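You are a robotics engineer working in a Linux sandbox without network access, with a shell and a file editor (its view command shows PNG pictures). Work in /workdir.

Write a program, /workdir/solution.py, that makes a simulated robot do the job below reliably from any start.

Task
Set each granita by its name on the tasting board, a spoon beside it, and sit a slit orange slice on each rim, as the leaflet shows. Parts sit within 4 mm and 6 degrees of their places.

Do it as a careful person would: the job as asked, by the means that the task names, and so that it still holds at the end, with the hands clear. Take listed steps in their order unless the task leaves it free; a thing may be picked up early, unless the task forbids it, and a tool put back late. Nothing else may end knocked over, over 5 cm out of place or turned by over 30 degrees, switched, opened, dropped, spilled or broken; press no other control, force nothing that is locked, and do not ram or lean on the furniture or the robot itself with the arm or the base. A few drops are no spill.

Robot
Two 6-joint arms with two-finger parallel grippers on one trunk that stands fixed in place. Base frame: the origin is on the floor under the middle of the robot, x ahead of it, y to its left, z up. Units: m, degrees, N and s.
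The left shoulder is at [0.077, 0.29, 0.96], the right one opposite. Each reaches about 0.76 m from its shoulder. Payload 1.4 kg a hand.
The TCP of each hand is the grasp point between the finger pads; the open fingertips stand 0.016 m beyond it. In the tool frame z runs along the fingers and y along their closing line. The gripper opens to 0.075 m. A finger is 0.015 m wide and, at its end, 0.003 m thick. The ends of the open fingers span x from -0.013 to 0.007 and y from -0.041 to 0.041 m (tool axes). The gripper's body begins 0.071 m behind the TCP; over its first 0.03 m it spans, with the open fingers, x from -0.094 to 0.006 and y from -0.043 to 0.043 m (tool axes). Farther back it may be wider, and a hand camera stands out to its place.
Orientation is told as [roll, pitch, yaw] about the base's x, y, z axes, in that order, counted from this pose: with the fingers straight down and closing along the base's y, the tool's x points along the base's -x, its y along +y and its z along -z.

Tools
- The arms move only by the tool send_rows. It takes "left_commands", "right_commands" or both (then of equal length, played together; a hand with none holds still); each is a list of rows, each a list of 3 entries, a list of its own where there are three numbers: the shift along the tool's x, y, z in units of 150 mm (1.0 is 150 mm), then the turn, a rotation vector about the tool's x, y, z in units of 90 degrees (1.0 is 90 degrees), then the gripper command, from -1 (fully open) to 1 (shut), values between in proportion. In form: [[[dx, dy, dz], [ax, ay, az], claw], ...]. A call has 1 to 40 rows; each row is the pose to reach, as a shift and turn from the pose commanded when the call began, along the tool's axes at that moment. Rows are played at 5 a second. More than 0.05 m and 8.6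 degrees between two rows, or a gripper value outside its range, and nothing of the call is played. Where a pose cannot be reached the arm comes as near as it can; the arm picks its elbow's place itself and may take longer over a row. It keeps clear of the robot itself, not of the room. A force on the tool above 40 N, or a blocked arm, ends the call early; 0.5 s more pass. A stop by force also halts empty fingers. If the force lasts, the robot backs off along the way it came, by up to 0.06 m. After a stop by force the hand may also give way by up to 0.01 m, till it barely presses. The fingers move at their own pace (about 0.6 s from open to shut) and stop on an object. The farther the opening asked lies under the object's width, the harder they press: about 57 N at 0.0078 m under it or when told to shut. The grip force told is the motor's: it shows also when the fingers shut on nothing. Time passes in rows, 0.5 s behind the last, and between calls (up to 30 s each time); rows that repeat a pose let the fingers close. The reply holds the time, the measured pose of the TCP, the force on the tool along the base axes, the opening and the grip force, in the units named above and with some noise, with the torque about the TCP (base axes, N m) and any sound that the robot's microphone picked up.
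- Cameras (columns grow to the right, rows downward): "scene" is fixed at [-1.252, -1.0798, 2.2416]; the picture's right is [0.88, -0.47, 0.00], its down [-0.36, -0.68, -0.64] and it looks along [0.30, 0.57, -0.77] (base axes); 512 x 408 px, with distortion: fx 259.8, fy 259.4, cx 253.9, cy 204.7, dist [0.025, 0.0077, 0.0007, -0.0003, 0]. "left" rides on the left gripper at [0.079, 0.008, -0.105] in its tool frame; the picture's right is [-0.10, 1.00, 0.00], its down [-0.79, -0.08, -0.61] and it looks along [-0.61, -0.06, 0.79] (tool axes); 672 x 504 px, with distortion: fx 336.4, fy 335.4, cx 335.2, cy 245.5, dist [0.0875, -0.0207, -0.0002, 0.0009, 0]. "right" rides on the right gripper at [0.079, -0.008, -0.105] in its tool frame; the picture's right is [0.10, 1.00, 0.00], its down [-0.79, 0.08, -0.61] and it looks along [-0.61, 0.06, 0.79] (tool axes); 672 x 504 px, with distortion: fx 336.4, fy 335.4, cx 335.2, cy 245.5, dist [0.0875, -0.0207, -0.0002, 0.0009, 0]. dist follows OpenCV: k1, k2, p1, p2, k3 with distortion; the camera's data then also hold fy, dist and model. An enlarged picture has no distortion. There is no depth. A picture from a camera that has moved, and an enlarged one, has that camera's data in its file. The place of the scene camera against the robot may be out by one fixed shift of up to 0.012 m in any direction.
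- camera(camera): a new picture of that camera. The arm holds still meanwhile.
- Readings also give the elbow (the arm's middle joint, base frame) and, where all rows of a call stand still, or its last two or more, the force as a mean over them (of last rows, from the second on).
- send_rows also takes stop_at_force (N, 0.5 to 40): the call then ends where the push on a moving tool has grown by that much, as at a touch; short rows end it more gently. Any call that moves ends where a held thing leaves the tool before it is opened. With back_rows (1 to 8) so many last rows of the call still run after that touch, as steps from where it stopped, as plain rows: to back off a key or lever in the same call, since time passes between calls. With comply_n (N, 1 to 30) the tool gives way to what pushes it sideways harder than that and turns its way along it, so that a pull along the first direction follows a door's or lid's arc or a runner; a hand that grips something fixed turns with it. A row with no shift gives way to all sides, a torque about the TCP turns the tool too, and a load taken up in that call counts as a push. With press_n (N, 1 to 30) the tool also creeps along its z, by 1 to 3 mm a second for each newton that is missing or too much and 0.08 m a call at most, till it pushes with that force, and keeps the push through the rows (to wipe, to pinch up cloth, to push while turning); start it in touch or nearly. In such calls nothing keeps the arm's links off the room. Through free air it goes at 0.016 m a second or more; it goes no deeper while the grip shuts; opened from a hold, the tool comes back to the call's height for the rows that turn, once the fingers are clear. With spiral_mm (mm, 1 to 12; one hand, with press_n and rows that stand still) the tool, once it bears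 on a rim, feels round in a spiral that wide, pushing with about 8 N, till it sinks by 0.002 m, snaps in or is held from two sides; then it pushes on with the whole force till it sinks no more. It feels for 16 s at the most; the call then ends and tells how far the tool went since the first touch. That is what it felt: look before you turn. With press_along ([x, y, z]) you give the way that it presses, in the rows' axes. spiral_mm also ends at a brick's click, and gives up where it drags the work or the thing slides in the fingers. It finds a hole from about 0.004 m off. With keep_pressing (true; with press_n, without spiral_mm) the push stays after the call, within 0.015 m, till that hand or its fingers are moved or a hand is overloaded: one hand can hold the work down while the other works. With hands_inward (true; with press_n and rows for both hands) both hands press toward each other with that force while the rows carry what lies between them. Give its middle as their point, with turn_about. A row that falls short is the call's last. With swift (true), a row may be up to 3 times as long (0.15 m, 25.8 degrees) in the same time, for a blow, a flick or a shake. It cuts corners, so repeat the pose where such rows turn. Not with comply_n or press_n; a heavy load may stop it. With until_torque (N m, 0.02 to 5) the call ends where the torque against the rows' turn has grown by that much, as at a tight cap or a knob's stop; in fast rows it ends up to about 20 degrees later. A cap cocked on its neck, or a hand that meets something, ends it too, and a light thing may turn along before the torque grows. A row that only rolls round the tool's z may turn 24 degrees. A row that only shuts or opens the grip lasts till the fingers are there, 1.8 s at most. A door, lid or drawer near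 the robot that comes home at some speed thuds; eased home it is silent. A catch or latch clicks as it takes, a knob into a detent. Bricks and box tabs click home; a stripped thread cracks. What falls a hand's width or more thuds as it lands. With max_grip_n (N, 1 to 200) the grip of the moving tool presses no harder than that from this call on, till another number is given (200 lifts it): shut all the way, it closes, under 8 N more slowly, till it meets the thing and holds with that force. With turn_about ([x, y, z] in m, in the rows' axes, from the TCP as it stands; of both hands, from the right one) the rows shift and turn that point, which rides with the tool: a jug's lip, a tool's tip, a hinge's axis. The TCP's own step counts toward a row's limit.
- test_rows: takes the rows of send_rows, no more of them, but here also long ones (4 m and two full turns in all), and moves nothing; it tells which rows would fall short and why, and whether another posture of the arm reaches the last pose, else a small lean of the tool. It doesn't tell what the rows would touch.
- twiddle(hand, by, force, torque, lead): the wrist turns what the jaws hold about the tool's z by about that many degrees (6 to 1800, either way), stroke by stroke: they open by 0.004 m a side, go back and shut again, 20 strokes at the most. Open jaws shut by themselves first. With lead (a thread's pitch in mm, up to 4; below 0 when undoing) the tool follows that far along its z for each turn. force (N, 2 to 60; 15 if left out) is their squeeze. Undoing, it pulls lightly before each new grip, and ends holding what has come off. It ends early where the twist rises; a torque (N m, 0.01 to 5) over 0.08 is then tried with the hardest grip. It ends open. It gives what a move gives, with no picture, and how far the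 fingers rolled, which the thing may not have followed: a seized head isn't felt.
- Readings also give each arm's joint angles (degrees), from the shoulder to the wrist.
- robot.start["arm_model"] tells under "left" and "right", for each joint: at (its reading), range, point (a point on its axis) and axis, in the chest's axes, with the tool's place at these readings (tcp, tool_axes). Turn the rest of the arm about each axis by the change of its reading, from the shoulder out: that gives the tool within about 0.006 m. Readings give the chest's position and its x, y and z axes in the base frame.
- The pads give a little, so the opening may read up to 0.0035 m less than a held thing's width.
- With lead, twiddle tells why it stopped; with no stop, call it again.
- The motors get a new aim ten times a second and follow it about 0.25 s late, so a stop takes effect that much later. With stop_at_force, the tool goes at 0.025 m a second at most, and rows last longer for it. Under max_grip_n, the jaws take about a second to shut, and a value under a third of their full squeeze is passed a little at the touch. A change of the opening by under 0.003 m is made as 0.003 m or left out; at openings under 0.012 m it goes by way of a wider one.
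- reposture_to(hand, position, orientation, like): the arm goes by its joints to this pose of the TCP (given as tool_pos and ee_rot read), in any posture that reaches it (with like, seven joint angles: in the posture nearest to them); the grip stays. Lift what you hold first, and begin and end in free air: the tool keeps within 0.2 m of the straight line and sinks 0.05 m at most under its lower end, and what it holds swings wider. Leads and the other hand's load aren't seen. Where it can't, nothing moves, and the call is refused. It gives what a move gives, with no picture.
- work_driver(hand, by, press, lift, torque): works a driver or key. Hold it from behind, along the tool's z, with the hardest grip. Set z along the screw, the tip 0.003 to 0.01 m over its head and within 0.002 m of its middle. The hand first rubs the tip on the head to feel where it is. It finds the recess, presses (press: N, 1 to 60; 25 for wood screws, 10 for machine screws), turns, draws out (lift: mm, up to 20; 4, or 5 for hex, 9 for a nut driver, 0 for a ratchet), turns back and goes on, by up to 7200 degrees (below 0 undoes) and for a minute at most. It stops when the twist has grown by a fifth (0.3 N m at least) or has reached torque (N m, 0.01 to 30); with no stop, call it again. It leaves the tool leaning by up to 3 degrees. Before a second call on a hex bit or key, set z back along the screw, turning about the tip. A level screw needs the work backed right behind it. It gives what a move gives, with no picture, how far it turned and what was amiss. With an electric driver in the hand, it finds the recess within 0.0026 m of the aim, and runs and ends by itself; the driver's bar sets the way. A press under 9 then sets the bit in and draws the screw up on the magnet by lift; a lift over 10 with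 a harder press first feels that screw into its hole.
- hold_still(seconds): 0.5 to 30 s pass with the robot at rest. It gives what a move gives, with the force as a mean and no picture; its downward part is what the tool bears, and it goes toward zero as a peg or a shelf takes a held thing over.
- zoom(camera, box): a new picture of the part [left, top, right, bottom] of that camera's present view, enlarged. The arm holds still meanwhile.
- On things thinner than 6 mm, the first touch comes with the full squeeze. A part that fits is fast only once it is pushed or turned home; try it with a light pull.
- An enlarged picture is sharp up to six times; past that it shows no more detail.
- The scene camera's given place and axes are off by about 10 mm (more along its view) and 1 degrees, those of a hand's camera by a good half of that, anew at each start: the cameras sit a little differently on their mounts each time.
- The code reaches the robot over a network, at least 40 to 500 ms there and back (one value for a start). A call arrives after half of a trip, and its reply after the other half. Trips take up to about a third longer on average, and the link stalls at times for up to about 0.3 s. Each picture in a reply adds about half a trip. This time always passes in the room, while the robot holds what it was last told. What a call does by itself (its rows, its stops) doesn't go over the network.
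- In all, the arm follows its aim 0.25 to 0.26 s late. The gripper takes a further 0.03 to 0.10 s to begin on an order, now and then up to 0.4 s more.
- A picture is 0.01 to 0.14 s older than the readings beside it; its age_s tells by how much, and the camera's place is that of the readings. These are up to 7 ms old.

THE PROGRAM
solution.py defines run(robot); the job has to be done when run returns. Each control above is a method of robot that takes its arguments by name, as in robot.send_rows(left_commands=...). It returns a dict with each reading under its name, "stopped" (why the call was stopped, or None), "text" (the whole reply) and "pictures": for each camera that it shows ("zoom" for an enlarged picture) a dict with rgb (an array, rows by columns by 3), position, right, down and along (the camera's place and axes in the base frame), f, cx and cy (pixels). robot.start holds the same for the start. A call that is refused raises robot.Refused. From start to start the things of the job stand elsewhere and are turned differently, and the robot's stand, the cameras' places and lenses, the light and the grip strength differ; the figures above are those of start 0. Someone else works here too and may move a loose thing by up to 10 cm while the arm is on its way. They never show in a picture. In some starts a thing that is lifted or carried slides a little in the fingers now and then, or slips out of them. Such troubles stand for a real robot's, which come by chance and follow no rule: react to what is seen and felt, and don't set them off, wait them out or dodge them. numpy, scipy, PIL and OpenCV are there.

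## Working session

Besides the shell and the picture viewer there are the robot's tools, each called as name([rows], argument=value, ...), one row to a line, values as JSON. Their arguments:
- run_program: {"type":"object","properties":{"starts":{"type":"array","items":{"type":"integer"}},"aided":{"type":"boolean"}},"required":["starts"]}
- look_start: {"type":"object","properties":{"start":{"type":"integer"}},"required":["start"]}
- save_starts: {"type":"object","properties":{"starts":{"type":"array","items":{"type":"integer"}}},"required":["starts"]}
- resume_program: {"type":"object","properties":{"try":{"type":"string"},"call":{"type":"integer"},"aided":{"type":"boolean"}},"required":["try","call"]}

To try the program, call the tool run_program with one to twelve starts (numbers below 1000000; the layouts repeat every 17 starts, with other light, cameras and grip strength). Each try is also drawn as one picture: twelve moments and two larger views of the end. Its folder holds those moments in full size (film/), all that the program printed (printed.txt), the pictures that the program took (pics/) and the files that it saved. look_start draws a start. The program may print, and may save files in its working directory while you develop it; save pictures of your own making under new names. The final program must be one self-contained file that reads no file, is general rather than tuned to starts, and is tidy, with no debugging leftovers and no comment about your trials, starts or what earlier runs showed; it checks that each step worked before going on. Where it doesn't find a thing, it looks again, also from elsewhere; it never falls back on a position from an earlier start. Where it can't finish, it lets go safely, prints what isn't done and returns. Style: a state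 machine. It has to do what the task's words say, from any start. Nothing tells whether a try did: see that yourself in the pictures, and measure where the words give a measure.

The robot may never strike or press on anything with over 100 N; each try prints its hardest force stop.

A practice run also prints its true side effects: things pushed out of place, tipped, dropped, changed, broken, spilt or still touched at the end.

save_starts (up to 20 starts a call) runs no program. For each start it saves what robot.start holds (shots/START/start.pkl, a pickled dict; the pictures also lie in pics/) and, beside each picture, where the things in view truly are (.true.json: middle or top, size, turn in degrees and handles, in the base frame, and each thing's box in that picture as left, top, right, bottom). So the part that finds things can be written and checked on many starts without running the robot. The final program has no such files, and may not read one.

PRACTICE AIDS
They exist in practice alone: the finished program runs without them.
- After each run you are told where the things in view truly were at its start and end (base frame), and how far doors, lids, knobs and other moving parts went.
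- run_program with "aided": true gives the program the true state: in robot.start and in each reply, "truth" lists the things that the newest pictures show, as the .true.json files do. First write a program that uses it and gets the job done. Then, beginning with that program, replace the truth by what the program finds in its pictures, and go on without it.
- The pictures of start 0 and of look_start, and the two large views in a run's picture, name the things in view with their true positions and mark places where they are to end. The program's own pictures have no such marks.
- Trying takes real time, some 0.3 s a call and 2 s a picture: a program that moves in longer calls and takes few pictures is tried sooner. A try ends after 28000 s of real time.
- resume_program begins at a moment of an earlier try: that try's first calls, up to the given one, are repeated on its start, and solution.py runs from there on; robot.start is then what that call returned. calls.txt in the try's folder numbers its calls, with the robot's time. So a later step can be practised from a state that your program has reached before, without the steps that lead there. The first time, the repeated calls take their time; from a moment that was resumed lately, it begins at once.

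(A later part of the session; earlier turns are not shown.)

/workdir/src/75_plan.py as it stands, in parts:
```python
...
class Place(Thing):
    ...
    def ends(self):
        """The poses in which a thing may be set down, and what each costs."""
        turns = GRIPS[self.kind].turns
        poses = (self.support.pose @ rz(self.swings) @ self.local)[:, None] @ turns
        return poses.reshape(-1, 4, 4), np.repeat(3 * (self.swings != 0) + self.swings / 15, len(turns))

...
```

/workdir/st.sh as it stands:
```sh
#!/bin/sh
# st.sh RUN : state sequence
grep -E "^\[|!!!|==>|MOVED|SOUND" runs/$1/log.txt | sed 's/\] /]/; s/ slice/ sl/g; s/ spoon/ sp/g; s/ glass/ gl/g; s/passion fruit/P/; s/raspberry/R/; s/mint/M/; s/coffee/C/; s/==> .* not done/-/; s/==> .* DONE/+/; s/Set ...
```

```bash
cd /workdir && sed -i 's|np.repeat(3 \* (self.swings != 0) + self.swings / 15, len(turns))|np.repeat(4 * (self.swings != 0) + self.swings / 10, len(turns))|' src/75_plan.py && ./build.sh dev/log.py && (OMP_NUM_THREADS=1 python3 dev/fake.py 1 3 10 > /tmp/a.txt & OMP_NUM_THREADS=1 python3 dev/fake.py 11 15 > /tmp/b.txt; wait; cat /tmp/a.txt /tmp/b.txt | grep -v tasting); cat dev/log.py
```

```text
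built
1 noview sp0l/41 sp3r/12 sp1r/0 sp2r/0 gl0r/34 gl2r/35 gl3l/59 gl1l/65 sl1r0/37 [1,29,0.36] sl2r0/24 [1,29,0.36] sl0r0/43 [1,29,0.36] sl3r0/23 [1,29,0.36] calls 417 rows 4268 pics 176 61s
3 sp0l/48 sp3r/41 sp1r/47 spbr/11 sp2r/41 gl3r/59 glbr/35 gl0l/54 gl1l/64 gl2r/55 sl0l30/63 [12,29,0.36] TURN >l65 sl1l35/63 [8,29,0.36] >r70 sl2r60/63 [27,29,0.36] >r75 sl3r45/63 [42,15,0.36] >r70 calls 573 rows 5618 pics 208 49s
10 sp3r/41 sp0l/35 sp1l/53 sp2r/53 glbr/35 gl0l/49 gl2r/59 glbl/35 gl1l/54 gl3r/54 sl0l40/63 [10,22,0.36] >l75 sl1l35/63 [5,29,0.36] TURN >l65 sl2l45/63 [0,29,0.36] >r75 sl3r65/63 [25,29,0.36] >r75 calls 565 rows 5734 pics 210 59s
11 sp1r/48 sp3r/41 spbr/36 spbr/23 sp0l/43 sp2r/47 glbr/35 gl0l/50 gl2r/59 glbl/49 slow4 gl1l/64 gl3r/49 sl0l35/63 [5,29,0.36] >l70 sl1l35/63 [5,29,0.36] TURN >l65 sl2l40/63 [10,29,0.36] >r75 sl3r60/63 [30,29,0.36] >r75 calls 614 rows 6139 pics 224 58s
15 sp0l/41 sp1l/47 sp3r/41 sp2r/47 glbr/35 gl0l/49 gl2r/59 slow5 gl3r/60 gl1l/59 sl1l35/63 [11,29,0.36] TURN >l70 sl0l40/63 [6,22,0.36] >l75 sl2l45/63 [1,29,0.36] >r75 sl3r60/63 [31,22,0.36] >r75 calls 536 rows 5328 pics 199 48s


import pickle,sys,time
np.set_printoptions(precision=1,suppress=True,linewidth=170)
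LOG=dict(views=[],moves=[],truth={},calls=0,fits=[]); OUT=open('log.txt','w')
def say(*a): print(*a,file=OUT,flush=True)
CAL='offset gain droop wind_up base mount'.split()
def patch(owner,name):
    def deco(f):
        old=owner[name] if isinstance(owner,dict) else getattr(owner,name)
        new=functools.wraps(old)(lambda *a,**k:f(old,*a,**k))
        owner.__setitem__(name,new) if isinstance(owner,dict) else setattr(owner,name,new)
    return deco
@patch(View,'__init__')
def _(old,s,arm,p):
    old(s,arm,p); s.n=len(LOG['views']); LOG['views'].append(dict(hand=arm.hand,p=dict(p,rgb=cv2.imencode('.png',p['rgb'])[1].ravel()),read=arm.read.copy(),aim=arm.aim.copy(),width=arm.width,trim=arm.trim.copy(),tag=LOG.get('tag'),truth=dict(LOG['truth']),call=LOG['calls']))
@patch(Arm,'follow')
def _(old,s,path,learn=0.,urge=0.):
    b=s.joints(); r=old(s,path,learn,urge); LOG['moves'].append(dict(tag=LOG.get('tag'),hand=s.hand,before=b,goal=np.array(path[-1]),n=len(path),after=s.joints(),aim=s.aim.copy(),read=s.read.copy(),sag=s.sag.copy(),friction=s.friction.copy(),way=s.way.copy(),weight=s.weight,learn=learn,call=LOG['calls'])); return r
@patch(Arm,'settle')
def _(old,s,goal,*a,**k):
    P=k.get('point',np.eye(4)); A=k.get('axes',np.eye(4))[:3,:3]; n=LOG['calls']; e=gap(goal,s.tool()@P); r=old(s,goal,*a,**k); f=gap(goal,s.tool()@P)
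    say('      ~',sys._getframe(3).f_code.co_name,e[:3]@A,'>',f[:3]@A,f[3:],LOG['calls']-n); return r
@patch(Arm,'grip')
def _(old,s,*a): old(s,*a); say('   grip w%.1f f%.1f'%(s.width/MM,s.squeeze))
NAME=dict(spoon='tasting spoon',glass='granita',slice='slit',rail='garnish rail',rest='spoon rest')
def truth(n): return [t for t in LOG['truth'].values() if n in t['name']]
def rel(kind,P):
    B=JOB.board.pose; L=inv(B)@P; c=carry(L,[0,0,dict(spoon=.004,glass=.053,rail=.017,rest=.007).get(kind,0)])/MM
    s='%s yaw%.1f tilt%.1f'%(c,bearing(L[:3,0]),np.degrees(np.arccos(L[2,2])))+(' roll%.1f'%np.degrees(np.arcsin(L[2,0])))*(kind=='slice')
    if truth('tasting board') and kind in NAME:
        b=truth('tasting board')[0]; I=inv(move(b['centre'][:2]+[.768])@rz(b['yaw']))
        for t in sorted(truth(NAME[kind]),key=lambda t:np.linalg.norm(carry(I,t['centre'])/MM-c))[:1]: s+=' | true %s y%d t%d'%(carry(I,t['centre'])/MM,wrap(t['yaw']-b['yaw']+180*(kind=='spoon')),t['tilt'])
    return s
@patch(globals(),'locate')
def _(old,shape,guess,views,spread,*a,**k):
    P,f=old(shape,guess,views,spread,*a,**k); who=sys._getframe(2).f_code.co_name
    if who in('locate_at_rest','anchor'): who=sys._getframe(3).f_code.co_name
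    if who not in('weigh','weigh_slice') and spread[0] not in(5,7.5):
        kind=([n for n in EDGES if EDGES[n] is shape]+['slice'])[0]; LOG['fits'].append(dict(who=who,kind=kind,guess=guess,pose=P,views=[v.n for v in views],spread=spread,match=f.match,free=[np.packbits(v.free) for v in views]))
        say('  ',who,kind,[v.n for v in views],'m%.2f s%.2f'%(f.match,f.seen),f.x[:6],rel(kind,P) if kind!='board' else '')
    return P,f
@patch(Cell,'admit')
def _(old,s,finds):
    for sc,t in finds[:finds and s.lacks(finds[0][1].kind) and COUNT[finds[0][1].kind]+2 or 0]: say('    find',t.kind,t.flavour or '','%.2f'%sc,rel(t.kind,t.pose))
    old(s,finds)
@patch(Cell,'post_watch')
def _(old,s,point,axis,el):
    r=old(s,point,axis,el); a=s.arm.partner; d=(a.tool()@a.mount)[:3,3]-point; say('   WATCH',r,a.hand,'off%.0f el%.0f d%.2f'%(np.degrees(np.arccos(abs(unit(d)@axis))),np.degrees(np.arcsin(unit(d)[2])),np.linalg.norm(d))); return r
for _n in 'survey take_stock choose pick lift transfer put push turn check review recover finish'.split():
    @patch(Job,_n)
    def _(old,s,n=_n):
        LOG['tag']=n+' '+(s.thing.kind if s.thing else ''); t=time.process_time()
        say(f"[{LOG['calls']}]",LOG['tag'],*([s.names.get(s.place,'berth'),s.arm.hand] if n=='pick' else []))
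        try: return old(s)
        except Exception as e: say('!!!',repr(e)); raise
        finally:
            if n=='check': say('   ==>',s.names.get(s.place,'berth'),'DONE' if s.place in s.done else 'not done')
            if n=='take_stock': say('    known',dict(collections.Counter(t.kind for t in s.things)),'cpu%.0f'%(time.process_time()-t))
CAP=[1500,70]; T0=time.time()
class Capped(BaseException): pass
class Spy:
    def __init__(s,r): s.r=r; s.start=r.start; s.Refused=r.Refused; s.note(r.start)
    def note(s,r):
        LOG['last']=r; new=r.get('truth') or []
        for t in new:
            one=not any(n in t['name'] for n in('tasting spoon','slice'))
            for k in [k for k,o in LOG['truth'].items() if o['name']==t['name'] and (one or np.linalg.norm(np.subtract(o['centre'],t['centre']))<.012)]:
                if one and not(JOB.held and JOB.held.flavour and JOB.held.flavour in t['name']) and np.linalg.norm(np.subtract(LOG['truth'][k]['centre'],t['centre'])[:2])>.003: say('   MOVED',t['name'],np.subtract(t['centre'],LOG['truth'][k]['centre'])/MM)
                del LOG['truth'][k]
        for t in new: LOG['truth'][(t['name'],*t['centre'])]=t
        for l in r.get('text','').split('\n'):
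            if 'sound' in l.lower(): say('   SOUND',l[:150])
        return r
    def __getattr__(s,n):
        def f(**k):
            LOG['calls']+=1
            if LOG['calls']>CAP[0] or time.time()-T0>CAP[1]*60: raise Capped()
            return s.note(getattr(s.r,n)(**k))
        return f
def run(robot):
    global JOB
    robot=Spy(robot); JOB=c=Job(robot)
    try: c.run()
    except Capped: print('CAPPED',LOG['tag'],len(c.done))
    finally: pickle.dump(dict(views=LOG['views'],moves=LOG['moves'],fits=LOG['fits'],start=robot.start,board=c.board and c.board.pose,cal={a.hand:{k:getattr(a,k) for k in CAL} for a in c.arms}),open('log.pkl','wb'))
```

run_program(starts=[74,76,80,81,82,86,87,88,89,95,96,100], aided=true)

```text
start 74: the program ran to its end; ended at 1716 s after 786 calls; force stops 0; side effects: none; picture: runs/023_start74/film.png
truly, at the start (base frame, m): tasting board middle [0.643, -0.071, 0.759], turned -89.0 degrees; tasting spoon middle [0.47, -0.101, 0.768], turned 176.0 degrees; passion fruit granita middle [0.456, -0.367, 0.803], turned -124.0 degrees; slit orange slice middle [0.52, 0.08, 0.781], turned 69.0 degrees; tasting spoon middle [0.468, -0.141, 0.768], turned 176.0 degrees; raspberry granita middle [0.686, 0.345, 0.803], turned 79.0 degrees; slit orange slice middle [0.507, 0.046, 0.781], turned 69.0 degrees; tasting spoon middle [0.465, -0.18, 0.768], turned 176.0 degrees; mint granita middle [0.575, -0.404, 0.803], turned -87.0 degrees; slit orange slice middle [0.495, 0.012, 0.781], turned 69.0 degrees; tasting spoon middle [0.426, -0.229, 0.762], turned -172.0 degrees; coffee granita middle [0.472, 0.265, 0.803], turned 19.0 degrees; slit orange slice middle [0.482, -0.021, 0.781], turned 69.0 degrees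; garnish rail middle [0.502, 0.031, 0.767], turned -111.0 degrees; orange slice middle [0.47, -0.732, 0.767], turned -90.0 degrees; spoon rest middle [0.466, -0.161, 0.757], turned -94.0 degrees
truly, at the end (base frame, m): tasting board middle [0.643, -0.071, 0.759], turned -89.0 degrees; tasting spoon middle [0.641, 0.071, 0.768], turned -179.0 degrees; passion fruit granita middle [0.657, 0.129, 0.817], turned -72.0 degrees; slit orange slice middle [0.663, -0.067, 0.847], turned -95.0 degrees; tasting spoon middle [0.647, -0.277, 0.768], turned -179.0 degrees; raspberry granita middle [0.658, 0.011, 0.817], turned 59.0 degrees; slit orange slice middle [0.655, 0.048, 0.847], turned -83.0 degrees; tasting spoon middle [0.644, -0.162, 0.768], turned -179.0 degrees; mint granita middle [0.661, -0.103, 0.817], turned -42.0 degrees; slit orange slice middle [0.656, 0.165, 0.847], turned -95.0 degrees; tasting spoon middle [0.643, -0.045, 0.768], turned -179.0 degrees; coffee granita middle [0.663, -0.22, 0.817], turned -39.0 degrees; slit orange slice middle [0.663, -0.183, 0.847], turned -92.0 degrees; label middle [0.53, 0.575, 0.826], turned -90.0 degrees
truly, parts that move: gift box right inner wall turns from 90 (shut) to 0 (open) degrees: -0 at the start, -0 to -0 on the way, -0 at the end; gift box right outer wall turns from 90 (shut) to 0 (open) degrees: -0 at the start, -0 to -0 on the way, -0 at the end
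Setback: the right arm was stopped in row 4 (right hand): the arm was blocked; the commanded pose is now the measured one
The tasting board is set.

start 76: the program ran to its end; ended at 1651 s after 829 calls; force stops 0; side effects: none; picture: runs/023_start76/film.png
truly, at the start (base frame, m): tasting board middle [0.648, -0.105, 0.759], turned -89.0 degrees; tasting spoon middle [0.469, -0.159, 0.768], turned 179.0 degrees; passion fruit granita middle [0.52, -0.45, 0.803], turned 9.0 degrees; slit orange slice middle [0.521, 0.097, 0.781], turned 54.0 degrees; tasting spoon middle [0.469, -0.199, 0.768], turned 179.0 degrees; raspberry granita middle [0.606, 0.283, 0.803], turned 49.0 degrees; slit orange slice middle [0.5, 0.068, 0.781], turned 54.0 degrees; tasting spoon middle [0.468, -0.239, 0.768], turned 179.0 degrees; mint granita middle [0.657, -0.427, 0.803], turned -83.0 degrees; slit orange slice middle [0.478, 0.039, 0.781], turned 54.0 degrees; tasting spoon middle [0.467, -0.279, 0.768], turned 179.0 degrees; coffee granita middle [0.46, 0.234, 0.803], turned 125.0 degrees; slit orange slice middle [0.457, 0.01, 0.781], turned 54.0 degrees; label middle [0.53, 0.575, 0.826], turned -90.0 degrees; spoon rest middle [0.468, -0.219, 0.757], turned -91.0 degrees; label feeder middle [0.557, 0.575, 0.787], turned -90.0 degrees
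truly, at the end (base frame, m): tasting board middle [0.648, -0.105, 0.759], turned -89.0 degrees; tasting spoon middle [0.646, 0.037, 0.768], turned -179.0 degrees; passion fruit granita middle [0.479, -0.471, 0.798], turned -93.0 degrees; slit orange slice middle [0.521, 0.097, 0.781], turned 54.0 degrees; tasting spoon middle [0.654, -0.311, 0.768], turned -179.0 degrees; raspberry granita middle [0.663, -0.022, 0.817], turned 17.0 degrees; slit orange slice middle [0.5, 0.068, 0.781], turned 54.0 degrees; tasting spoon middle [0.65, -0.194, 0.768], turned -178.0 degrees; mint granita middle [0.666, -0.139, 0.817], turned -67.0 degrees; slit orange slice middle [0.478, 0.039, 0.781], turned 54.0 degrees; tasting spoon middle [0.648, -0.077, 0.768], turned -178.0 degrees; coffee granita middle [0.669, -0.254, 0.817], turned 75.0 degrees; slit orange slice middle [0.457, 0.01, 0.781], turned 54.0 degrees; spoon rest middle [0.468, -0.219, 0.757], turned -91.0 degrees
truly, parts that move: gift box right inner wall turns from 90 (shut) to 0 (open) degrees: -0 at the start, -0 to -0 on the way, -0 at the end; gift box right outer wall turns from 90 (shut) to 0 (open) degrees: -0 at the start, -0 to -0 on the way, -0 at the end
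Setback: the right arm was stopped in row 8 (right hand): the held thing left the tool; the commanded pose is now the measured one
Not done: the passion fruit glass, the passion fruit slice, the raspberry slice, the mint slice, the coffee slice

start 80: the program ran to its end; ended at 1838 s after 895 calls; force stops 0; side effects: none; picture: runs/023_start80/film.png
truly, at the start (base frame, m): tasting board middle [0.63, -0.07, 0.759], turned -90.0 degrees; tasting spoon middle [0.447, -0.11, 0.768], turned 179.0 degrees; passion fruit granita middle [0.492, -0.421, 0.803], turned -140.0 degrees; slit orange slice middle [0.464, 0.061, 0.781], turned 88.0 degrees; tasting spoon middle [0.446, -0.15, 0.768], turned 179.0 degrees; raspberry granita middle [0.647, 0.231, 0.803], turned 2.0 degrees; slit orange slice middle [0.462, 0.025, 0.781], turned 88.0 degrees; tasting spoon middle [0.446, -0.19, 0.768], turned 179.0 degrees; mint granita middle [0.666, -0.392, 0.803], turned -5.0 degrees; slit orange slice middle [0.461, -0.011, 0.781], turned 88.0 degrees; tasting spoon middle [0.471, -0.323, 0.754], turned 5.0 degrees; coffee granita middle [0.482, 0.228, 0.803], turned -92.0 degrees; slit orange slice middle [0.459, -0.047, 0.781], turned 88.0 degrees; label middle [0.531, 0.575, 0.826], turned -90.0 degrees; label feeder middle [0.557, 0.575, 0.787], turned -90.0 degrees; orange slice middle [0.47, -0.733, 0.767], turned -90.0 degrees
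truly, at the end (base frame, m): tasting board middle [0.63, -0.07, 0.759], turned -90.0 degrees; tasting spoon middle [0.629, -0.277, 0.768], turned 179.0 degrees; passion fruit granita middle [0.647, 0.129, 0.817], turned -76.0 degrees; slit orange slice middle [0.648, 0.05, 0.847], turned -88.0 degrees; tasting spoon middle [0.628, -0.161, 0.768], turned -180.0 degrees; raspberry granita middle [0.647, 0.013, 0.817], turned -36.0 degrees; slit orange slice middle [0.647, -0.067, 0.847], turned -84.0 degrees; tasting spoon middle [0.631, -0.043, 0.768], turned -180.0 degrees; mint granita middle [0.647, -0.104, 0.817], turned 14.0 degrees; slit orange slice middle [0.646, 0.166, 0.847], turned -83.0 degrees; tasting spoon middle [0.63, 0.072, 0.768], turned 180.0 degrees; coffee granita middle [0.646, -0.22, 0.817], turned -114.0 degrees; slit orange slice middle [0.647, -0.183, 0.847], turned -91.0 degrees; label middle [0.531, 0.575, 0.826], turned -90.0 degrees; spoon rest middle [0.446, -0.17, 0.757], turned -91.0 degrees
truly, parts that move: gift box right inner wall turns from 90 (shut) to 0 (open) degrees: -0 at the start, -0 to -0 on the way, -0 at the end; gift box right outer wall turns from 90 (shut) to 0 (open) degrees: -0 at the start, -0 to -0 on the way, -0 at the end; gift box right back ear turns from 90 (shut) to 0 (open) degrees: 0 at the start, 0 to 0 on the way, 0 at the end
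Setback: a glass is not where it was expected
The tasting board is set.

start 81: the program ran to its end; ended at 1503 s after 743 calls; force stops 0; side effects: none; picture: runs/023_start81/film.png
truly, at the start (base frame, m): tasting board middle [0.636, -0.057, 0.759], turned -89.0 degrees; tasting spoon middle [0.475, -0.154, 0.768], turned 174.0 degrees; passion fruit granita middle [0.442, -0.389, 0.803], turned -28.0 degrees; slit orange slice middle [0.486, 0.1, 0.781], turned 105.0 degrees; tasting spoon middle [0.471, -0.194, 0.768], turned 174.0 degrees; raspberry granita middle [0.749, 0.267, 0.803], turned 141.0 degrees; slit orange slice middle [0.496, 0.065, 0.781], turned 105.0 degrees; tasting spoon middle [0.467, -0.234, 0.768], turned 174.0 degrees; mint granita middle [0.569, -0.511, 0.803], turned 129.0 degrees; slit orange slice middle [0.505, 0.03, 0.781], turned 105.0 degrees; tasting spoon middle [0.463, -0.274, 0.768], turned 174.0 degrees; coffee granita middle [0.456, 0.267, 0.803], turned -9.0 degrees; slit orange slice middle [0.514, -0.005, 0.781], turned 105.0 degrees; garnish rail middle [0.5, 0.049, 0.767], turned -75.0 degrees; spoon rest middle [0.469, -0.214, 0.757], turned -96.0 degrees; orange slice middle [0.47, -0.732, 0.767], turned -90.0 degrees
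truly, at the end (base frame, m): tasting board middle [0.636, -0.057, 0.759], turned -89.0 degrees; tasting spoon middle [0.633, 0.085, 0.768], turned -179.0 degrees; passion fruit granita middle [0.649, 0.142, 0.817], turned 61.0 degrees; slit orange slice middle [0.654, -0.054, 0.847], turned -91.0 degrees; tasting spoon middle [0.64, -0.262, 0.768], turned -179.0 degrees; raspberry granita middle [0.651, 0.025, 0.817], turned 130.0 degrees; slit orange slice middle [0.651, 0.061, 0.847], turned -89.0 degrees; tasting spoon middle [0.637, -0.147, 0.768], turned -179.0 degrees; mint granita middle [0.654, -0.091, 0.817], turned -175.0 degrees; slit orange slice middle [0.649, 0.179, 0.847], turned -97.0 degrees; tasting spoon middle [0.635, -0.031, 0.768], turned -179.0 degrees; coffee granita middle [0.656, -0.207, 0.817], turned -62.0 degrees; slit orange slice middle [0.657, -0.17, 0.847], turned -85.0 degrees; label middle [0.53, 0.575, 0.826], turned -90.0 degrees; spoon rest middle [0.469, -0.214, 0.757], turned -96.0 degrees
truly, parts that move: gift box right inner wall turns from 90 (shut) to 0 (open) degrees: -0 at the start, -0 to -0 on the way, -0 at the end; gift box right wall top turns from 90 (shut) to 0 (open) degrees: -0 at the start, -0 to -0 on the way, -0 at the end; gift box right outer wall turns from 90 (shut) to 0 (open) degrees: -0 at the start, -0 to -0 on the way, -0 at the end
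The tasting board is set.

start 82: the program ran to its end; ended at 1832 s after 816 calls; force stops 0; side effects: none; picture: runs/023_start82/film.png
truly, at the start (base frame, m): tasting board middle [0.64, -0.145, 0.759], turned -87.0 degrees; tasting spoon middle [0.454, -0.121, 0.768], turned -178.0 degrees; passion fruit granita middle [0.477, -0.418, 0.803], turned -81.0 degrees; slit orange slice middle [0.508, 0.056, 0.781], turned 83.0 degrees; tasting spoon middle [0.455, -0.161, 0.768], turned -178.0 degrees; raspberry granita middle [0.689, 0.309, 0.803], turned -9.0 degrees; slit orange slice middle [0.503, 0.02, 0.781], turned 83.0 degrees; tasting spoon middle [0.457, -0.201, 0.768], turned -178.0 degrees; mint granita middle [0.756, -0.535, 0.803], turned -167.0 degrees; slit orange slice middle [0.499, -0.016, 0.781], turned 83.0 degrees; tasting spoon middle [0.459, -0.241, 0.768], turned -178.0 degrees; coffee granita middle [0.491, 0.21, 0.803], turned 98.0 degrees; spoon rest middle [0.456, -0.181, 0.757], turned -88.0 degrees; garnish rail middle [0.501, 0.004, 0.767], turned -97.0 degrees
truly, at the end (base frame, m): tasting board middle [0.639, -0.145, 0.759], turned -87.0 degrees; tasting spoon middle [0.649, -0.352, 0.768], turned -177.0 degrees; passion fruit granita middle [0.648, 0.055, 0.817], turned -19.0 degrees; slit orange slice middle [0.646, 0.092, 0.847], turned -87.0 degrees; tasting spoon middle [0.639, -0.119, 0.768], turned -177.0 degrees; raspberry granita middle [0.652, -0.062, 0.817], turned -30.0 degrees; slit orange slice middle [0.649, -0.025, 0.847], turned -83.0 degrees; tasting spoon middle [0.644, -0.234, 0.768], turned -177.0 degrees; mint granita middle [0.658, -0.178, 0.817], turned -151.0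 degrees; slit orange slice middle [0.662, -0.257, 0.847], turned -85.0 degrees; tasting spoon middle [0.632, -0.004, 0.768], turned -178.0 degrees; coffee granita middle [0.664, -0.294, 0.817], turned 42.0 degrees; slit orange slice middle [0.655, -0.141, 0.847], turned -84.0 degrees; label feeder middle [0.557, 0.525, 0.787], turned -90.0 degrees; spoon rest middle [0.456, -0.181, 0.757], turned -88.0 degrees
truly, parts that move: gift box right inner wall turns from 90 (shut) to 0 (open) degrees: -0 at the start, -0 to -0 on the way, -0 at the end; gift box right outer wall turns from 90 (shut) to 0 (open) degrees: -0 at the start, -0 to -0 on the way, -0 at the end; gift box right wall top turns from 90 (shut) to 0 (open) degrees: -0 at the start, -0 to -0 on the way, -0 at the end
Setback: the left arm was stopped in row 4 (left hand): the arm was blocked; the commanded pose is now the measured one
The tasting board is set.

start 86: the program ran to its end; ended at 1376 s after 688 calls; force stops 0; side effects: none; picture: runs/023_start86/film.png
truly, at the start (base frame, m): tasting board middle [0.469, -0.211, 0.759], turned -134.0 degrees; tasting spoon middle [0.296, -0.07, 0.756], turned 121.0 degrees; passion fruit granita middle [0.101, -0.496, 0.803], turned 172.0 degrees; slit orange slice middle [0.456, 0.036, 0.781], turned 32.0 degrees; tasting spoon middle [0.283, -0.15, 0.768], turned 136.0 degrees; raspberry granita middle [0.732, 0.011, 0.803], turned 74.0 degrees; slit orange slice middle [0.426, 0.016, 0.781], turned 32.0 degrees; tasting spoon middle [0.255, -0.179, 0.768], turned 136.0 degrees; mint granita middle [0.353, -0.558, 0.803], turned -172.0 degrees; slit orange slice middle [0.395, -0.003, 0.781], turned 32.0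 degrees; tasting spoon middle [0.227, -0.208, 0.768], turned 136.0 degrees; coffee granita middle [0.67, 0.134, 0.803], turned 120.0 degrees; slit orange slice middle [0.365, -0.022, 0.781], turned 32.0 degrees; garnish rail middle [0.412, 0.008, 0.767], turned -148.0 degrees; spoon rest middle [0.269, -0.165, 0.757], turned -134.0 degrees; leaflet middle [0.605, -0.38, 0.883], turned -136.0 degrees
truly, at the end (base frame, m): tasting board middle [0.469, -0.211, 0.759], turned -134.0 degrees; passion fruit granita middle [0.62, -0.082, 0.817], turned -23.0 degrees; tasting spoon middle [0.325, -0.359, 0.768], turned 135.0 degrees; raspberry granita middle [0.538, -0.164, 0.817], turned 67.0 degrees; slit orange slice middle [0.563, -0.138, 0.847], turned -138.0 degrees; tasting spoon middle [0.489, -0.192, 0.768], turned 136.0 degrees; mint granita middle [0.457, -0.248, 0.817], turned -123.0 degrees; slit orange slice middle [0.401, -0.303, 0.847], turned 43.0 degrees; tasting spoon middle [0.405, -0.275, 0.768], turned 136.0 degrees; coffee granita middle [0.377, -0.329, 0.817], turned 67.0 degrees; slit orange slice middle [0.482, -0.222, 0.847], turned -132.0 degrees; spoon rest middle [0.269, -0.165, 0.757], turned -134.0 degrees; leaflet middle [0.605, -0.38, 0.883], turned -136.0 degrees
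truly, parts that move: gift box right inner wall turns from 90 (shut) to 0 (open) degrees: -0 at the start, -0 to -0 on the way, -0 at the end; gift box right wall top turns from 90 (shut) to 0 (open) degrees: -0 at the start, -0 to -0 on the way, -0 at the end
The tasting board is set.

start 87: the program ran to its end; ended at 1923 s after 936 calls; force stops 0; side effects: none; picture: runs/023_start87/film.png
truly, at the start (base frame, m): tasting board middle [0.629, -0.065, 0.759], turned -89.0 degrees; tasting spoon middle [0.436, -0.143, 0.76], turned -150.0 degrees; passion fruit granita middle [0.441, -0.434, 0.803], turned -144.0 degrees; slit orange slice middle [0.51, 0.158, 0.781], turned 87.0 degrees; tasting spoon middle [0.465, -0.203, 0.768], turned 179.0 degrees; raspberry granita middle [0.708, 0.282, 0.803], turned -126.0 degrees; slit orange slice middle [0.508, 0.122, 0.781], turned 87.0 degrees; tasting spoon middle [0.464, -0.243, 0.768], turned 179.0 degrees; mint granita middle [0.672, -0.492, 0.803], turned -120.0 degrees; slit orange slice middle [0.507, 0.086, 0.781], turned 87.0 degrees; coffee granita middle [0.515, 0.349, 0.803], turned 162.0 degrees; slit orange slice middle [0.505, 0.05, 0.781], turned 87.0 degrees; label middle [0.531, 0.575, 0.826], turned -90.0 degrees; spoon rest middle [0.464, -0.223, 0.757], turned -91.0 degrees; label feeder middle [0.557, 0.575, 0.787], turned -90.0 degrees; orange slice middle [0.47, -0.733, 0.767], turned -90.0 degrees
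truly, at the end (base frame, m): tasting board middle [0.629, -0.065, 0.759], turned -89.0 degrees; tasting spoon middle [0.631, -0.271, 0.768], turned -179.0 degrees; passion fruit granita middle [0.643, 0.132, 0.817], turned -55.0 degrees; slit orange slice middle [0.646, -0.061, 0.847], turned -86.0 degrees; tasting spoon middle [0.626, 0.077, 0.768], turned -179.0 degrees; raspberry granita middle [0.645, 0.018, 0.817], turned -151.0 degrees; slit orange slice middle [0.641, 0.169, 0.847], turned -92.0 degrees; tasting spoon middle [0.625, -0.039, 0.768], turned -179.0 degrees; mint granita middle [0.646, -0.098, 0.817], turned -63.0 degrees; slit orange slice middle [0.645, 0.054, 0.847], turned -83.0 degrees; tasting spoon middle [0.627, -0.156, 0.768], turned -179.0 degrees; coffee granita middle [0.648, -0.215, 0.817], turned 88.0 degrees; slit orange slice middle [0.648, -0.178, 0.847], turned -84.0 degrees; label middle [0.531, 0.575, 0.826], turned -90.0 degrees; spoon rest middle [0.465, -0.225, 0.757], turned -91.0 degrees; label feeder middle [0.557, 0.575, 0.787], turned -90.0 degrees
truly, parts that move: gift box right inner wall turns from 90 (shut) to 0 (open) degrees: -0 at the start, -0 to -0 on the way, -0 at the end
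The tasting board is set.

start 88: the program ran to its end; ended at 2096 s after 980 calls; force stops 0; side effects: none; picture: runs/023_start88/film.png
truly, at the start (base frame, m): tasting board middle [0.688, -0.113, 0.759], turned -87.0 degrees; tasting spoon middle [0.508, -0.145, 0.768], turned -171.0 degrees; passion fruit granita middle [0.484, -0.463, 0.803], turned -99.0 degrees; slit orange slice middle [0.486, 0.036, 0.781], turned 86.0 degrees; tasting spoon middle [0.515, -0.185, 0.768], turned -171.0 degrees; raspberry granita middle [0.656, 0.213, 0.803], turned -109.0 degrees; slit orange slice middle [0.484, 0.0, 0.781], turned 86.0 degrees; tasting spoon middle [0.522, -0.224, 0.768], turned -171.0 degrees; mint granita middle [0.712, -0.48, 0.803], turned -134.0 degrees; slit orange slice middle [0.482, -0.036, 0.781], turned 86.0 degrees; tasting spoon middle [0.559, -0.388, 0.754], turned -93.0 degrees; coffee granita middle [0.53, 0.223, 0.803], turned 63.0 degrees; slit orange slice middle [0.48, -0.072, 0.781], turned 86.0 degrees; garnish rail middle [0.483, -0.016, 0.767], turned -94.0 degrees
truly, at the end (base frame, m): tasting board middle [0.688, -0.113, 0.759], turned -87.0 degrees; tasting spoon middle [0.681, 0.028, 0.768], turned -177.0 degrees; passion fruit granita middle [0.694, 0.085, 0.817], turned -54.0 degrees; slit orange slice middle [0.7, 0.006, 0.847], turned -91.0 degrees; tasting spoon middle [0.693, -0.204, 0.768], turned -177.0 degrees; raspberry granita middle [0.701, -0.031, 0.817], turned -145.0 degrees; tasting spoon middle [0.687, -0.087, 0.768], turned -178.0 degrees; mint granita middle [0.707, -0.147, 0.817], turned -104.0 degrees; slit orange slice middle [0.71, -0.225, 0.847], turned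 -90.0 degrees; tasting spoon middle [0.699, -0.317, 0.768], turned -173.0 degrees; coffee granita middle [0.712, -0.262, 0.817], turned 7.0 degrees; slit orange slice middle [0.704, -0.111, 0.847], turned -82.0 degrees; label middle [0.581, 0.525, 0.826], turned -90.0 degrees
truly, parts that move: gift box right inner wall turns from 90 (shut) to 0 (open) degrees: -0 at the start, -0 to -0 on the way, -0 at the end; gift box right wall top turns from 90 (shut) to 0 (open) degrees: -0 at the start, -0 to -0 on the way, -0 at the end; gift box right front ear turns from 90 (shut) to 0 (open) degrees: -0 at the start, -0 to -0 on the way, -0 at the end
Setback: the left arm was stopped in row 4 (left hand): the held thing left the tool; the commanded pose is now the measured one
The tasting board is set.

start 89: the program ran to its end; ended at 1639 s after 777 calls; force stops 0; side effects: none; picture: runs/023_start89/film.png
truly, at the start (base frame, m): tasting board middle [0.64, -0.105, 0.759], turned -90.0 degrees; tasting spoon middle [0.477, -0.155, 0.768], turned 169.0 degrees; passion fruit granita middle [0.47, -0.471, 0.803], turned -171.0 degrees; slit orange slice middle [0.472, 0.075, 0.781], turned 85.0 degrees; tasting spoon middle [0.469, -0.195, 0.768], turned 169.0 degrees; raspberry granita middle [0.615, 0.251, 0.803], turned -95.0 degrees; tasting spoon middle [0.462, -0.234, 0.768], turned 169.0 degrees; mint granita middle [0.69, -0.437, 0.803], turned 147.0 degrees; tasting spoon middle [0.455, -0.273, 0.768], turned 169.0 degrees; coffee granita middle [0.475, 0.252, 0.803], turned 73.0 degrees; slit orange slice middle [0.462, -0.033, 0.781], turned 85.0 degrees; garnish rail middle [0.467, 0.022, 0.767], turned -95.0 degrees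; orange slice middle [0.47, -0.732, 0.767], turned -90.0 degrees; spoon rest middle [0.466, -0.214, 0.757], turned -101.0 degrees; orange slice middle [0.47, -0.797, 0.767], turned -50.0 degrees
truly, at the end (base frame, m): tasting board middle [0.64, -0.105, 0.759], turned -90.0 degrees; tasting spoon middle [0.641, 0.037, 0.768], turned -180.0 degrees; passion fruit granita middle [0.658, 0.094, 0.817], turned -105.0 degrees; slit orange slice middle [0.656, -0.102, 0.847], turned -94.0 degrees; tasting spoon middle [0.64, -0.311, 0.768], turned 180.0 degrees; raspberry granita middle [0.657, -0.023, 0.817], turned -98.0 degrees; slit orange slice middle [0.661, 0.131, 0.847], turned -97.0 degrees; tasting spoon middle [0.639, -0.195, 0.768], turned 180.0 degrees; mint granita middle [0.657, -0.139, 0.817], turned -175.0 degrees; slit orange slice middle [0.657, 0.014, 0.847], turned -91.0 degrees; tasting spoon middle [0.641, -0.079, 0.768], turned -180.0 degrees; coffee granita middle [0.657, -0.255, 0.817], turned 7.0 degrees; slit orange slice middle [0.659, -0.218, 0.847], turned -90.0 degrees; spoon rest middle [0.466, -0.214, 0.757], turned -101.0 degrees
truly, parts that move: gift box right inner wall turns from 90 (shut) to 0 (open) degrees: -0 at the start, -0 to -0 on the way, -0 at the end
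The tasting board is set.

start 95: the program ran to its end; ended at 2373 s after 1028 calls; force stops 0; side effects: none; picture: runs/023_start95/film.png
truly, at the start (base frame, m): tasting board middle [0.692, 0.011, 0.759], turned -90.0 degrees; tasting spoon middle [0.507, -0.056, 0.758], turned 128.0 degrees; passion fruit granita middle [0.502, -0.44, 0.803], turned 50.0 degrees; slit orange slice middle [0.531, 0.145, 0.781], turned 66.0 degrees; tasting spoon middle [0.512, -0.125, 0.768], turned 171.0 degrees; raspberry granita middle [0.7, 0.361, 0.803], turned -96.0 degrees; slit orange slice middle [0.517, 0.112, 0.781], turned 66.0 degrees; tasting spoon middle [0.505, -0.164, 0.768], turned 171.0 degrees; mint granita middle [0.733, -0.311, 0.803], turned -7.0 degrees; tasting spoon middle [0.499, -0.204, 0.768], turned 171.0 degrees; coffee granita middle [0.6, 0.368, 0.803], turned 3.0 degrees; slit orange slice middle [0.488, 0.046, 0.781], turned 66.0 degrees; garnish rail middle [0.51, 0.097, 0.767], turned -114.0 degrees; orange slice middle [0.52, -0.682, 0.767], turned -90.0 degrees; spoon rest middle [0.508, -0.145, 0.757], turned -99.0 degrees
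truly, at the end (base frame, m): tasting board middle [0.692, 0.011, 0.759], turned -90.0 degrees; tasting spoon middle [0.694, 0.152, 0.768], turned 179.0 degrees; passion fruit granita middle [0.71, 0.209, 0.817], turned 117.0 degrees; slit orange slice middle [0.711, 0.13, 0.847], turned -98.0 degrees; tasting spoon middle [0.692, 0.037, 0.768], turned 180.0 degrees; raspberry granita middle [0.711, 0.093, 0.817], turned -150.0 degrees; tasting spoon middle [0.692, -0.196, 0.768], turned 179.0 degrees; mint granita middle [0.709, -0.022, 0.817], turned 1.0 degrees; slit orange slice middle [0.709, 0.015, 0.847], turned -95.0 degrees; tasting spoon middle [0.692, -0.08, 0.768], turned 180.0 degrees; coffee granita middle [0.709, -0.139, 0.817], turned -35.0 degrees; slit orange slice middle [0.711, -0.103, 0.847], turned -89.0 degrees
truly, parts that move: gift box right inner wall turns from 90 (shut) to 0 (open) degrees: -0 at the start, -0 to -0 on the way, -0 at the end; gift box right outer wall turns from 90 (shut) to 0 (open) degrees: -0 at the start, -0 to -0 on the way, -0 at the end; gift box right front ear turns from 90 (shut) to 0 (open) degrees: -0 at the start, -0 to -0 on the way, -0 at the end; gift box right back ear turns from 90 (shut) to 0 (open) degrees: 0 at the start, 0 to 0 on the way, 0 at the end; gift box right lid wing turns from 90 (shut) to 0 (open) degrees: 0 at the start, 0 to 0 on the way, 0 at the end
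The tasting board is set.

start 96: the program ran to its end; ended at 2054 s after 930 calls; force stops 0; side effects: none; picture: runs/023_start96/film.png
truly, at the start (base frame, m): tasting board middle [0.687, -0.001, 0.759], turned -90.0 degrees; tasting spoon middle [0.504, -0.121, 0.759], turned -14.0 degrees; passion fruit granita middle [0.489, -0.38, 0.803], turned -21.0 degrees; slit orange slice middle [0.505, 0.137, 0.781], turned 108.0 degrees; tasting spoon middle [0.53, -0.188, 0.768], turned 178.0 degrees; raspberry granita middle [0.787, 0.33, 0.803], turned 171.0 degrees; slit orange slice middle [0.516, 0.102, 0.781], turned 108.0 degrees; tasting spoon middle [0.529, -0.228, 0.768], turned 178.0 degrees; mint granita middle [0.706, -0.336, 0.803], turned 152.0 degrees; slit orange slice middle [0.527, 0.068, 0.781], turned 108.0 degrees; tasting spoon middle [0.527, -0.268, 0.768], turned 178.0 degrees; coffee granita middle [0.609, 0.308, 0.803], turned -87.0 degrees; slit orange slice middle [0.538, 0.034, 0.781], turned 108.0 degrees; garnish rail middle [0.521, 0.087, 0.767], turned -72.0 degrees; orange slice middle [0.52, -0.683, 0.767], turned -90.0 degrees; spoon rest middle [0.529, -0.208, 0.757], turned -92.0 degrees
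truly, at the end (base frame, m): tasting board middle [0.687, -0.001, 0.759], turned -90.0 degrees; tasting spoon middle [0.687, 0.141, 0.768], turned -179.0 degrees; passion fruit granita middle [0.702, 0.197, 0.817], turned 41.0 degrees; tasting spoon middle [0.688, 0.024, 0.768], turned 179.0 degrees; raspberry granita middle [0.705, 0.082, 0.817], turned 143.0 degrees; slit orange slice middle [0.704, 0.001, 0.847], turned -94.0 degrees; tasting spoon middle [0.691, -0.207, 0.768], turned -180.0 degrees; mint granita middle [0.704, -0.035, 0.817], turned -171.0 degrees; tasting spoon middle [0.687, -0.091, 0.768], turned -180.0 degrees; coffee granita middle [0.706, -0.153, 0.817], turned -116.0 degrees; slit orange slice middle [0.707, -0.116, 0.847], turned -93.0 degrees
truly, parts that move: gift box right inner wall turns from 90 (shut) to 0 (open) degrees: -0 at the start, -0 to -0 on the way, -0 at the end; gift box right outer wall turns from 90 (shut) to 0 (open) degrees: -0 at the start, -0 to -0 on the way, -0 at the end; gift box right wall top turns from 90 (shut) to 0 (open) degrees: -0 at the start, -0 to -0 on the way, -0 at the end; gift box right back ear turns from 90 (shut) to 0 (open) degrees: 0 at the start, 0 to 0 on the way, 0 at the end
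The tasting board is set.

start 100: the program ran to its end; ended at 1847 s after 914 calls; force stops 0; side effects: none; picture: runs/023_start100/film.png
truly, at the start (base frame, m): tasting board middle [0.69, -0.01, 0.759], turned -91.0 degrees; tasting spoon middle [0.532, -0.111, 0.768], turned 172.0 degrees; passion fruit granita middle [0.512, -0.345, 0.803], turned -80.0 degrees; slit orange slice middle [0.537, 0.158, 0.781], turned 85.0 degrees; tasting spoon middle [0.527, -0.151, 0.768], turned 172.0 degrees; raspberry granita middle [0.611, 0.367, 0.803], turned -114.0 degrees; slit orange slice middle [0.533, 0.122, 0.781], turned 85.0 degrees; tasting spoon middle [0.521, -0.191, 0.768], turned 172.0 degrees; mint granita middle [0.761, -0.354, 0.803], turned 37.0 degrees; slit orange slice middle [0.53, 0.087, 0.781], turned 85.0 degrees; coffee granita middle [0.473, 0.255, 0.803], turned -39.0 degrees; slit orange slice middle [0.526, 0.051, 0.781], turned 85.0 degrees; label middle [0.581, 0.625, 0.826], turned -90.0 degrees; orange slice middle [0.52, -0.683, 0.767], turned -90.0 degrees; spoon rest middle [0.524, -0.171, 0.757], turned -98.0 degrees; label feeder middle [0.607, 0.625, 0.787], turned -90.0 degrees
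truly, at the end (base frame, m): tasting board middle [0.69, -0.01, 0.759], turned -91.0 degrees; tasting spoon middle [0.691, 0.016, 0.768], turned 179.0 degrees; passion fruit granita middle [0.708, 0.188, 0.817], turned -31.0 degrees; slit orange slice middle [0.706, -0.007, 0.847], turned -96.0 degrees; tasting spoon middle [0.694, 0.133, 0.768], turned 180.0 degrees; raspberry granita middle [0.707, 0.071, 0.817], turned -143.0 degrees; tasting spoon middle [0.687, -0.217, 0.768], turned 179.0 degrees; mint granita middle [0.706, -0.044, 0.817], turned 62.0 degrees; slit orange slice middle [0.71, 0.108, 0.847], turned -90.0 degrees; tasting spoon middle [0.689, -0.1, 0.768], turned 180.0 degrees; coffee granita middle [0.705, -0.16, 0.817], turned -99.0 degrees; slit orange slice middle [0.705, -0.124, 0.847], turned -92.0 degrees
truly, parts that move: gift box right inner wall turns from 90 (shut) to 0 (open) degrees: -0 at the start, -0 to -0 on the way, -0 at the end; gift box right wall top turns from 90 (shut) to 0 (open) degrees: -0 at the start, -0 to -0 on the way, -0 at the end; gift box right outer wall turns from 90 (shut) to 0 (open) degrees: -0 at the start, -0 to -0 on the way, -0 at the end; gift box right front ear turns from 90 (shut) to 0 (open) degrees: -0 at the start, -0 to -0 on the way, -0 at the end; gift box right back ear turns from 90 (shut) to 0 (open) degrees: 0 at the start, 0 to 0 on the way, 0 at the end
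Setback: the left arm was stopped in row 9 (left hand): the held thing left the tool; the commanded pose is now the measured one
Setback: the right arm was stopped in row 4 (right hand): the arm was blocked; the commanded pose is now the measured one
Setback: the right arm was stopped in row 11 (right hand): the arm was blocked; the commanded pose is now the measured one
The tasting board is set.
```

```bash
cd /workdir; for s in 76 88 100; do ./st.sh 023_start$s; echo; done; grep -n "left the tool" -B12 -A12 runs/023_start76/log.txt | cut -c1-220
```

```text
[0]survey [57]take_stock [110]pick M sp Rt + [143]pick R sp Rt + [178]pick C sp Rt + [215]pick P sp L + [272]pick P gl Rt !!! ('right arm was stopped in row 8 (right hand): held thing left tool [291]take_stock gl [385]pick M gl Rt + [432]pick C gl Rt + [469]pick R gl L + [506]take_stock gl [579]take_stock gl [640]take_stock gl [703]take_stock gl [766]take_stock gl [827]finish gl 

[0]survey [56]take_stock [99]pick M sp Rt + [141]pick R sp Rt + [186]pick P sp L !!! ('left arm was stopped in row 4 (left hand): held thing left tool [204]take_stock sp [276]pick P sp L + [334]pick sp berth Rt - [366]pick C sp Rt + [403]pick gl berth Rt - [453]pick P gl L + [493]pick M gl Rt + [537]pick C gl Rt + [589]pick R gl L + [637]pick P sl L - [681]push sl - [700]push sl + [725]pick M sl Rt - [779]push sl + [810]pick C sl Rt - [854]push sl + [881]pick R sl L - [927]push sl + [951]review sl [979]finish sl 

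[0]survey [57]take_stock [111]pick C sp Rt + [145]pick M sp Rt + [179]pick R sp L !!! ('left arm was stopped in row 9 (left hand): held thing left tool [202]take_stock sp [267]pick R sp L + [304]pick P sp L + [344]pick gl berth Rt - [388]pick P gl L + [431]pick M gl Rt !!! ('right arm was stopped in row 4 (right hand): arm was blocked + [482]pick C gl Rt !!! ('right arm was stopped in row 11 (right hand): arm was blocked + [533]pick R gl L + [574]pick R sl L - [617]push sl [617]turn sl - [642]push sl - [660]push sl + [683]pick P sl L - [719]push sl + [745]pick C sl Rt - [794]push sl + [822]pick M sl L - [864]push sl + [887]review sl [913]finish sl 

131-   inspect glass [87, 88] m0.68 s0.97 [ 0.1 -0.4 -0.1  0.1 -0.2 -0. ] [ 341.9 -135.5   35.7] yaw88.7 tilt0.2 | true [ 342.7 -134.    35. ] y98 t0
132-[272] pick glass the passion fruit glass right
133-      ~ reach_for [-1.2  0.5 -2.4] > [-1.2  0.5 -2.4] [0.1 0.4 0.1] 0
134-   reach_for glass [89] m0.58 s0.52 [-0.6 -0.4  0.  -0.1 -0.1 -0. ] [ 341.9 -136.3   35.8] yaw72.7 tilt0.2 | true [ 342.7 -134.    35. ] y98 t0
135-      ~ reach_for [-0.7 -1.9 -1.4] > [-0.4  0.3 -1.3] [0.4 0.  0.3] 1
136-      ~ reach_for [-1.9  0.8 -2.5] > [-0.4  0.  -0.6] [ 0.2 -0.3 -0.4] 3
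137-   grip w3.7 f31.3
138-[284] lift glass
139-      ~ lift [-2.1  0.7 -3.2] > [-0.4 -0.6 -1.3] [-0.4  0.   0.2] 1
140-   look_in_hand glass [90] m0.55 s0.68 [ 1.2  0.3 -0.1 -0.3 -1.9 -0. ] [ 341.5 -136.9   63.2] yaw72.3 tilt2.1 | true [ 342.7 -135.    63. ] y96 t1
141-   look_in_hand glass [90] m0.53 s0.68 [ 1.2  0.3 -0.1 -0.4 -1.9 -0. ] [ 341.5 -136.9   63.2] yaw72.3 tilt2.1 | true [ 342.7 -135.    63. ] y96 t1
142-[287] transfer glass
143:!!! Setback('the right arm was stopped in row 8 (right hand): the held thing left the tool; the commanded pose is now the measured one')
144-[288] recover glass
145-      ~ let_go [-0.9  0.8 -1.6] > [-0.9  0.8 -1.6] [0.1 0.1 0. ] 0
146-[291] take_stock glass
147-   fitted board [101, 96, 92, 97] m0.84 s0.64 [ 0.3  0.1  0.   0.  -0.1  0. ] 
148-    find glass mint 0.64 [321.3   3.6  34.9] yaw88.7 tilt0.8 | true [322.1   3.4  35. ] y6 t0
149-    find glass raspberry 0.63 [-390.9  -31.5   34.9] yaw88.7 tilt0.7 | true [-388.7  -35.2   35. ] y138 t0
150-    find glass coffee 0.61 [-345.  -179.    34.7] yaw88.7 tilt0.2 | true [-342.2 -182.1   35. ] y-146 t0
151-    find glass coffee 0.20 [107.6 -51.8  43.1] yaw88.7 tilt2.0 | true [322.1   3.4  35. ] y6 t0
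152-    find glass coffee 0.17 [-196.9  -40.1   37.8] yaw88.7 tilt3.6 | true [-388.7  -35.2   35. ] y138 t0
153-    find glass coffee 0.17 [115.3 -28.4  53.5] yaw88.7 tilt1.1 | true [322.1   3.4  35. ] y6 t0
154-    find rail  0.65 [-163.9 -154.7    0.4] yaw142.5 tilt0.2 | true [-161.7 -155.2   -1. ] y-37 t0
155-    find rail  0.37 [-141.    12.3    0.1] yaw90.0 tilt0.1 | true [-161.7 -155.2   -1. ] y-37 t0
```

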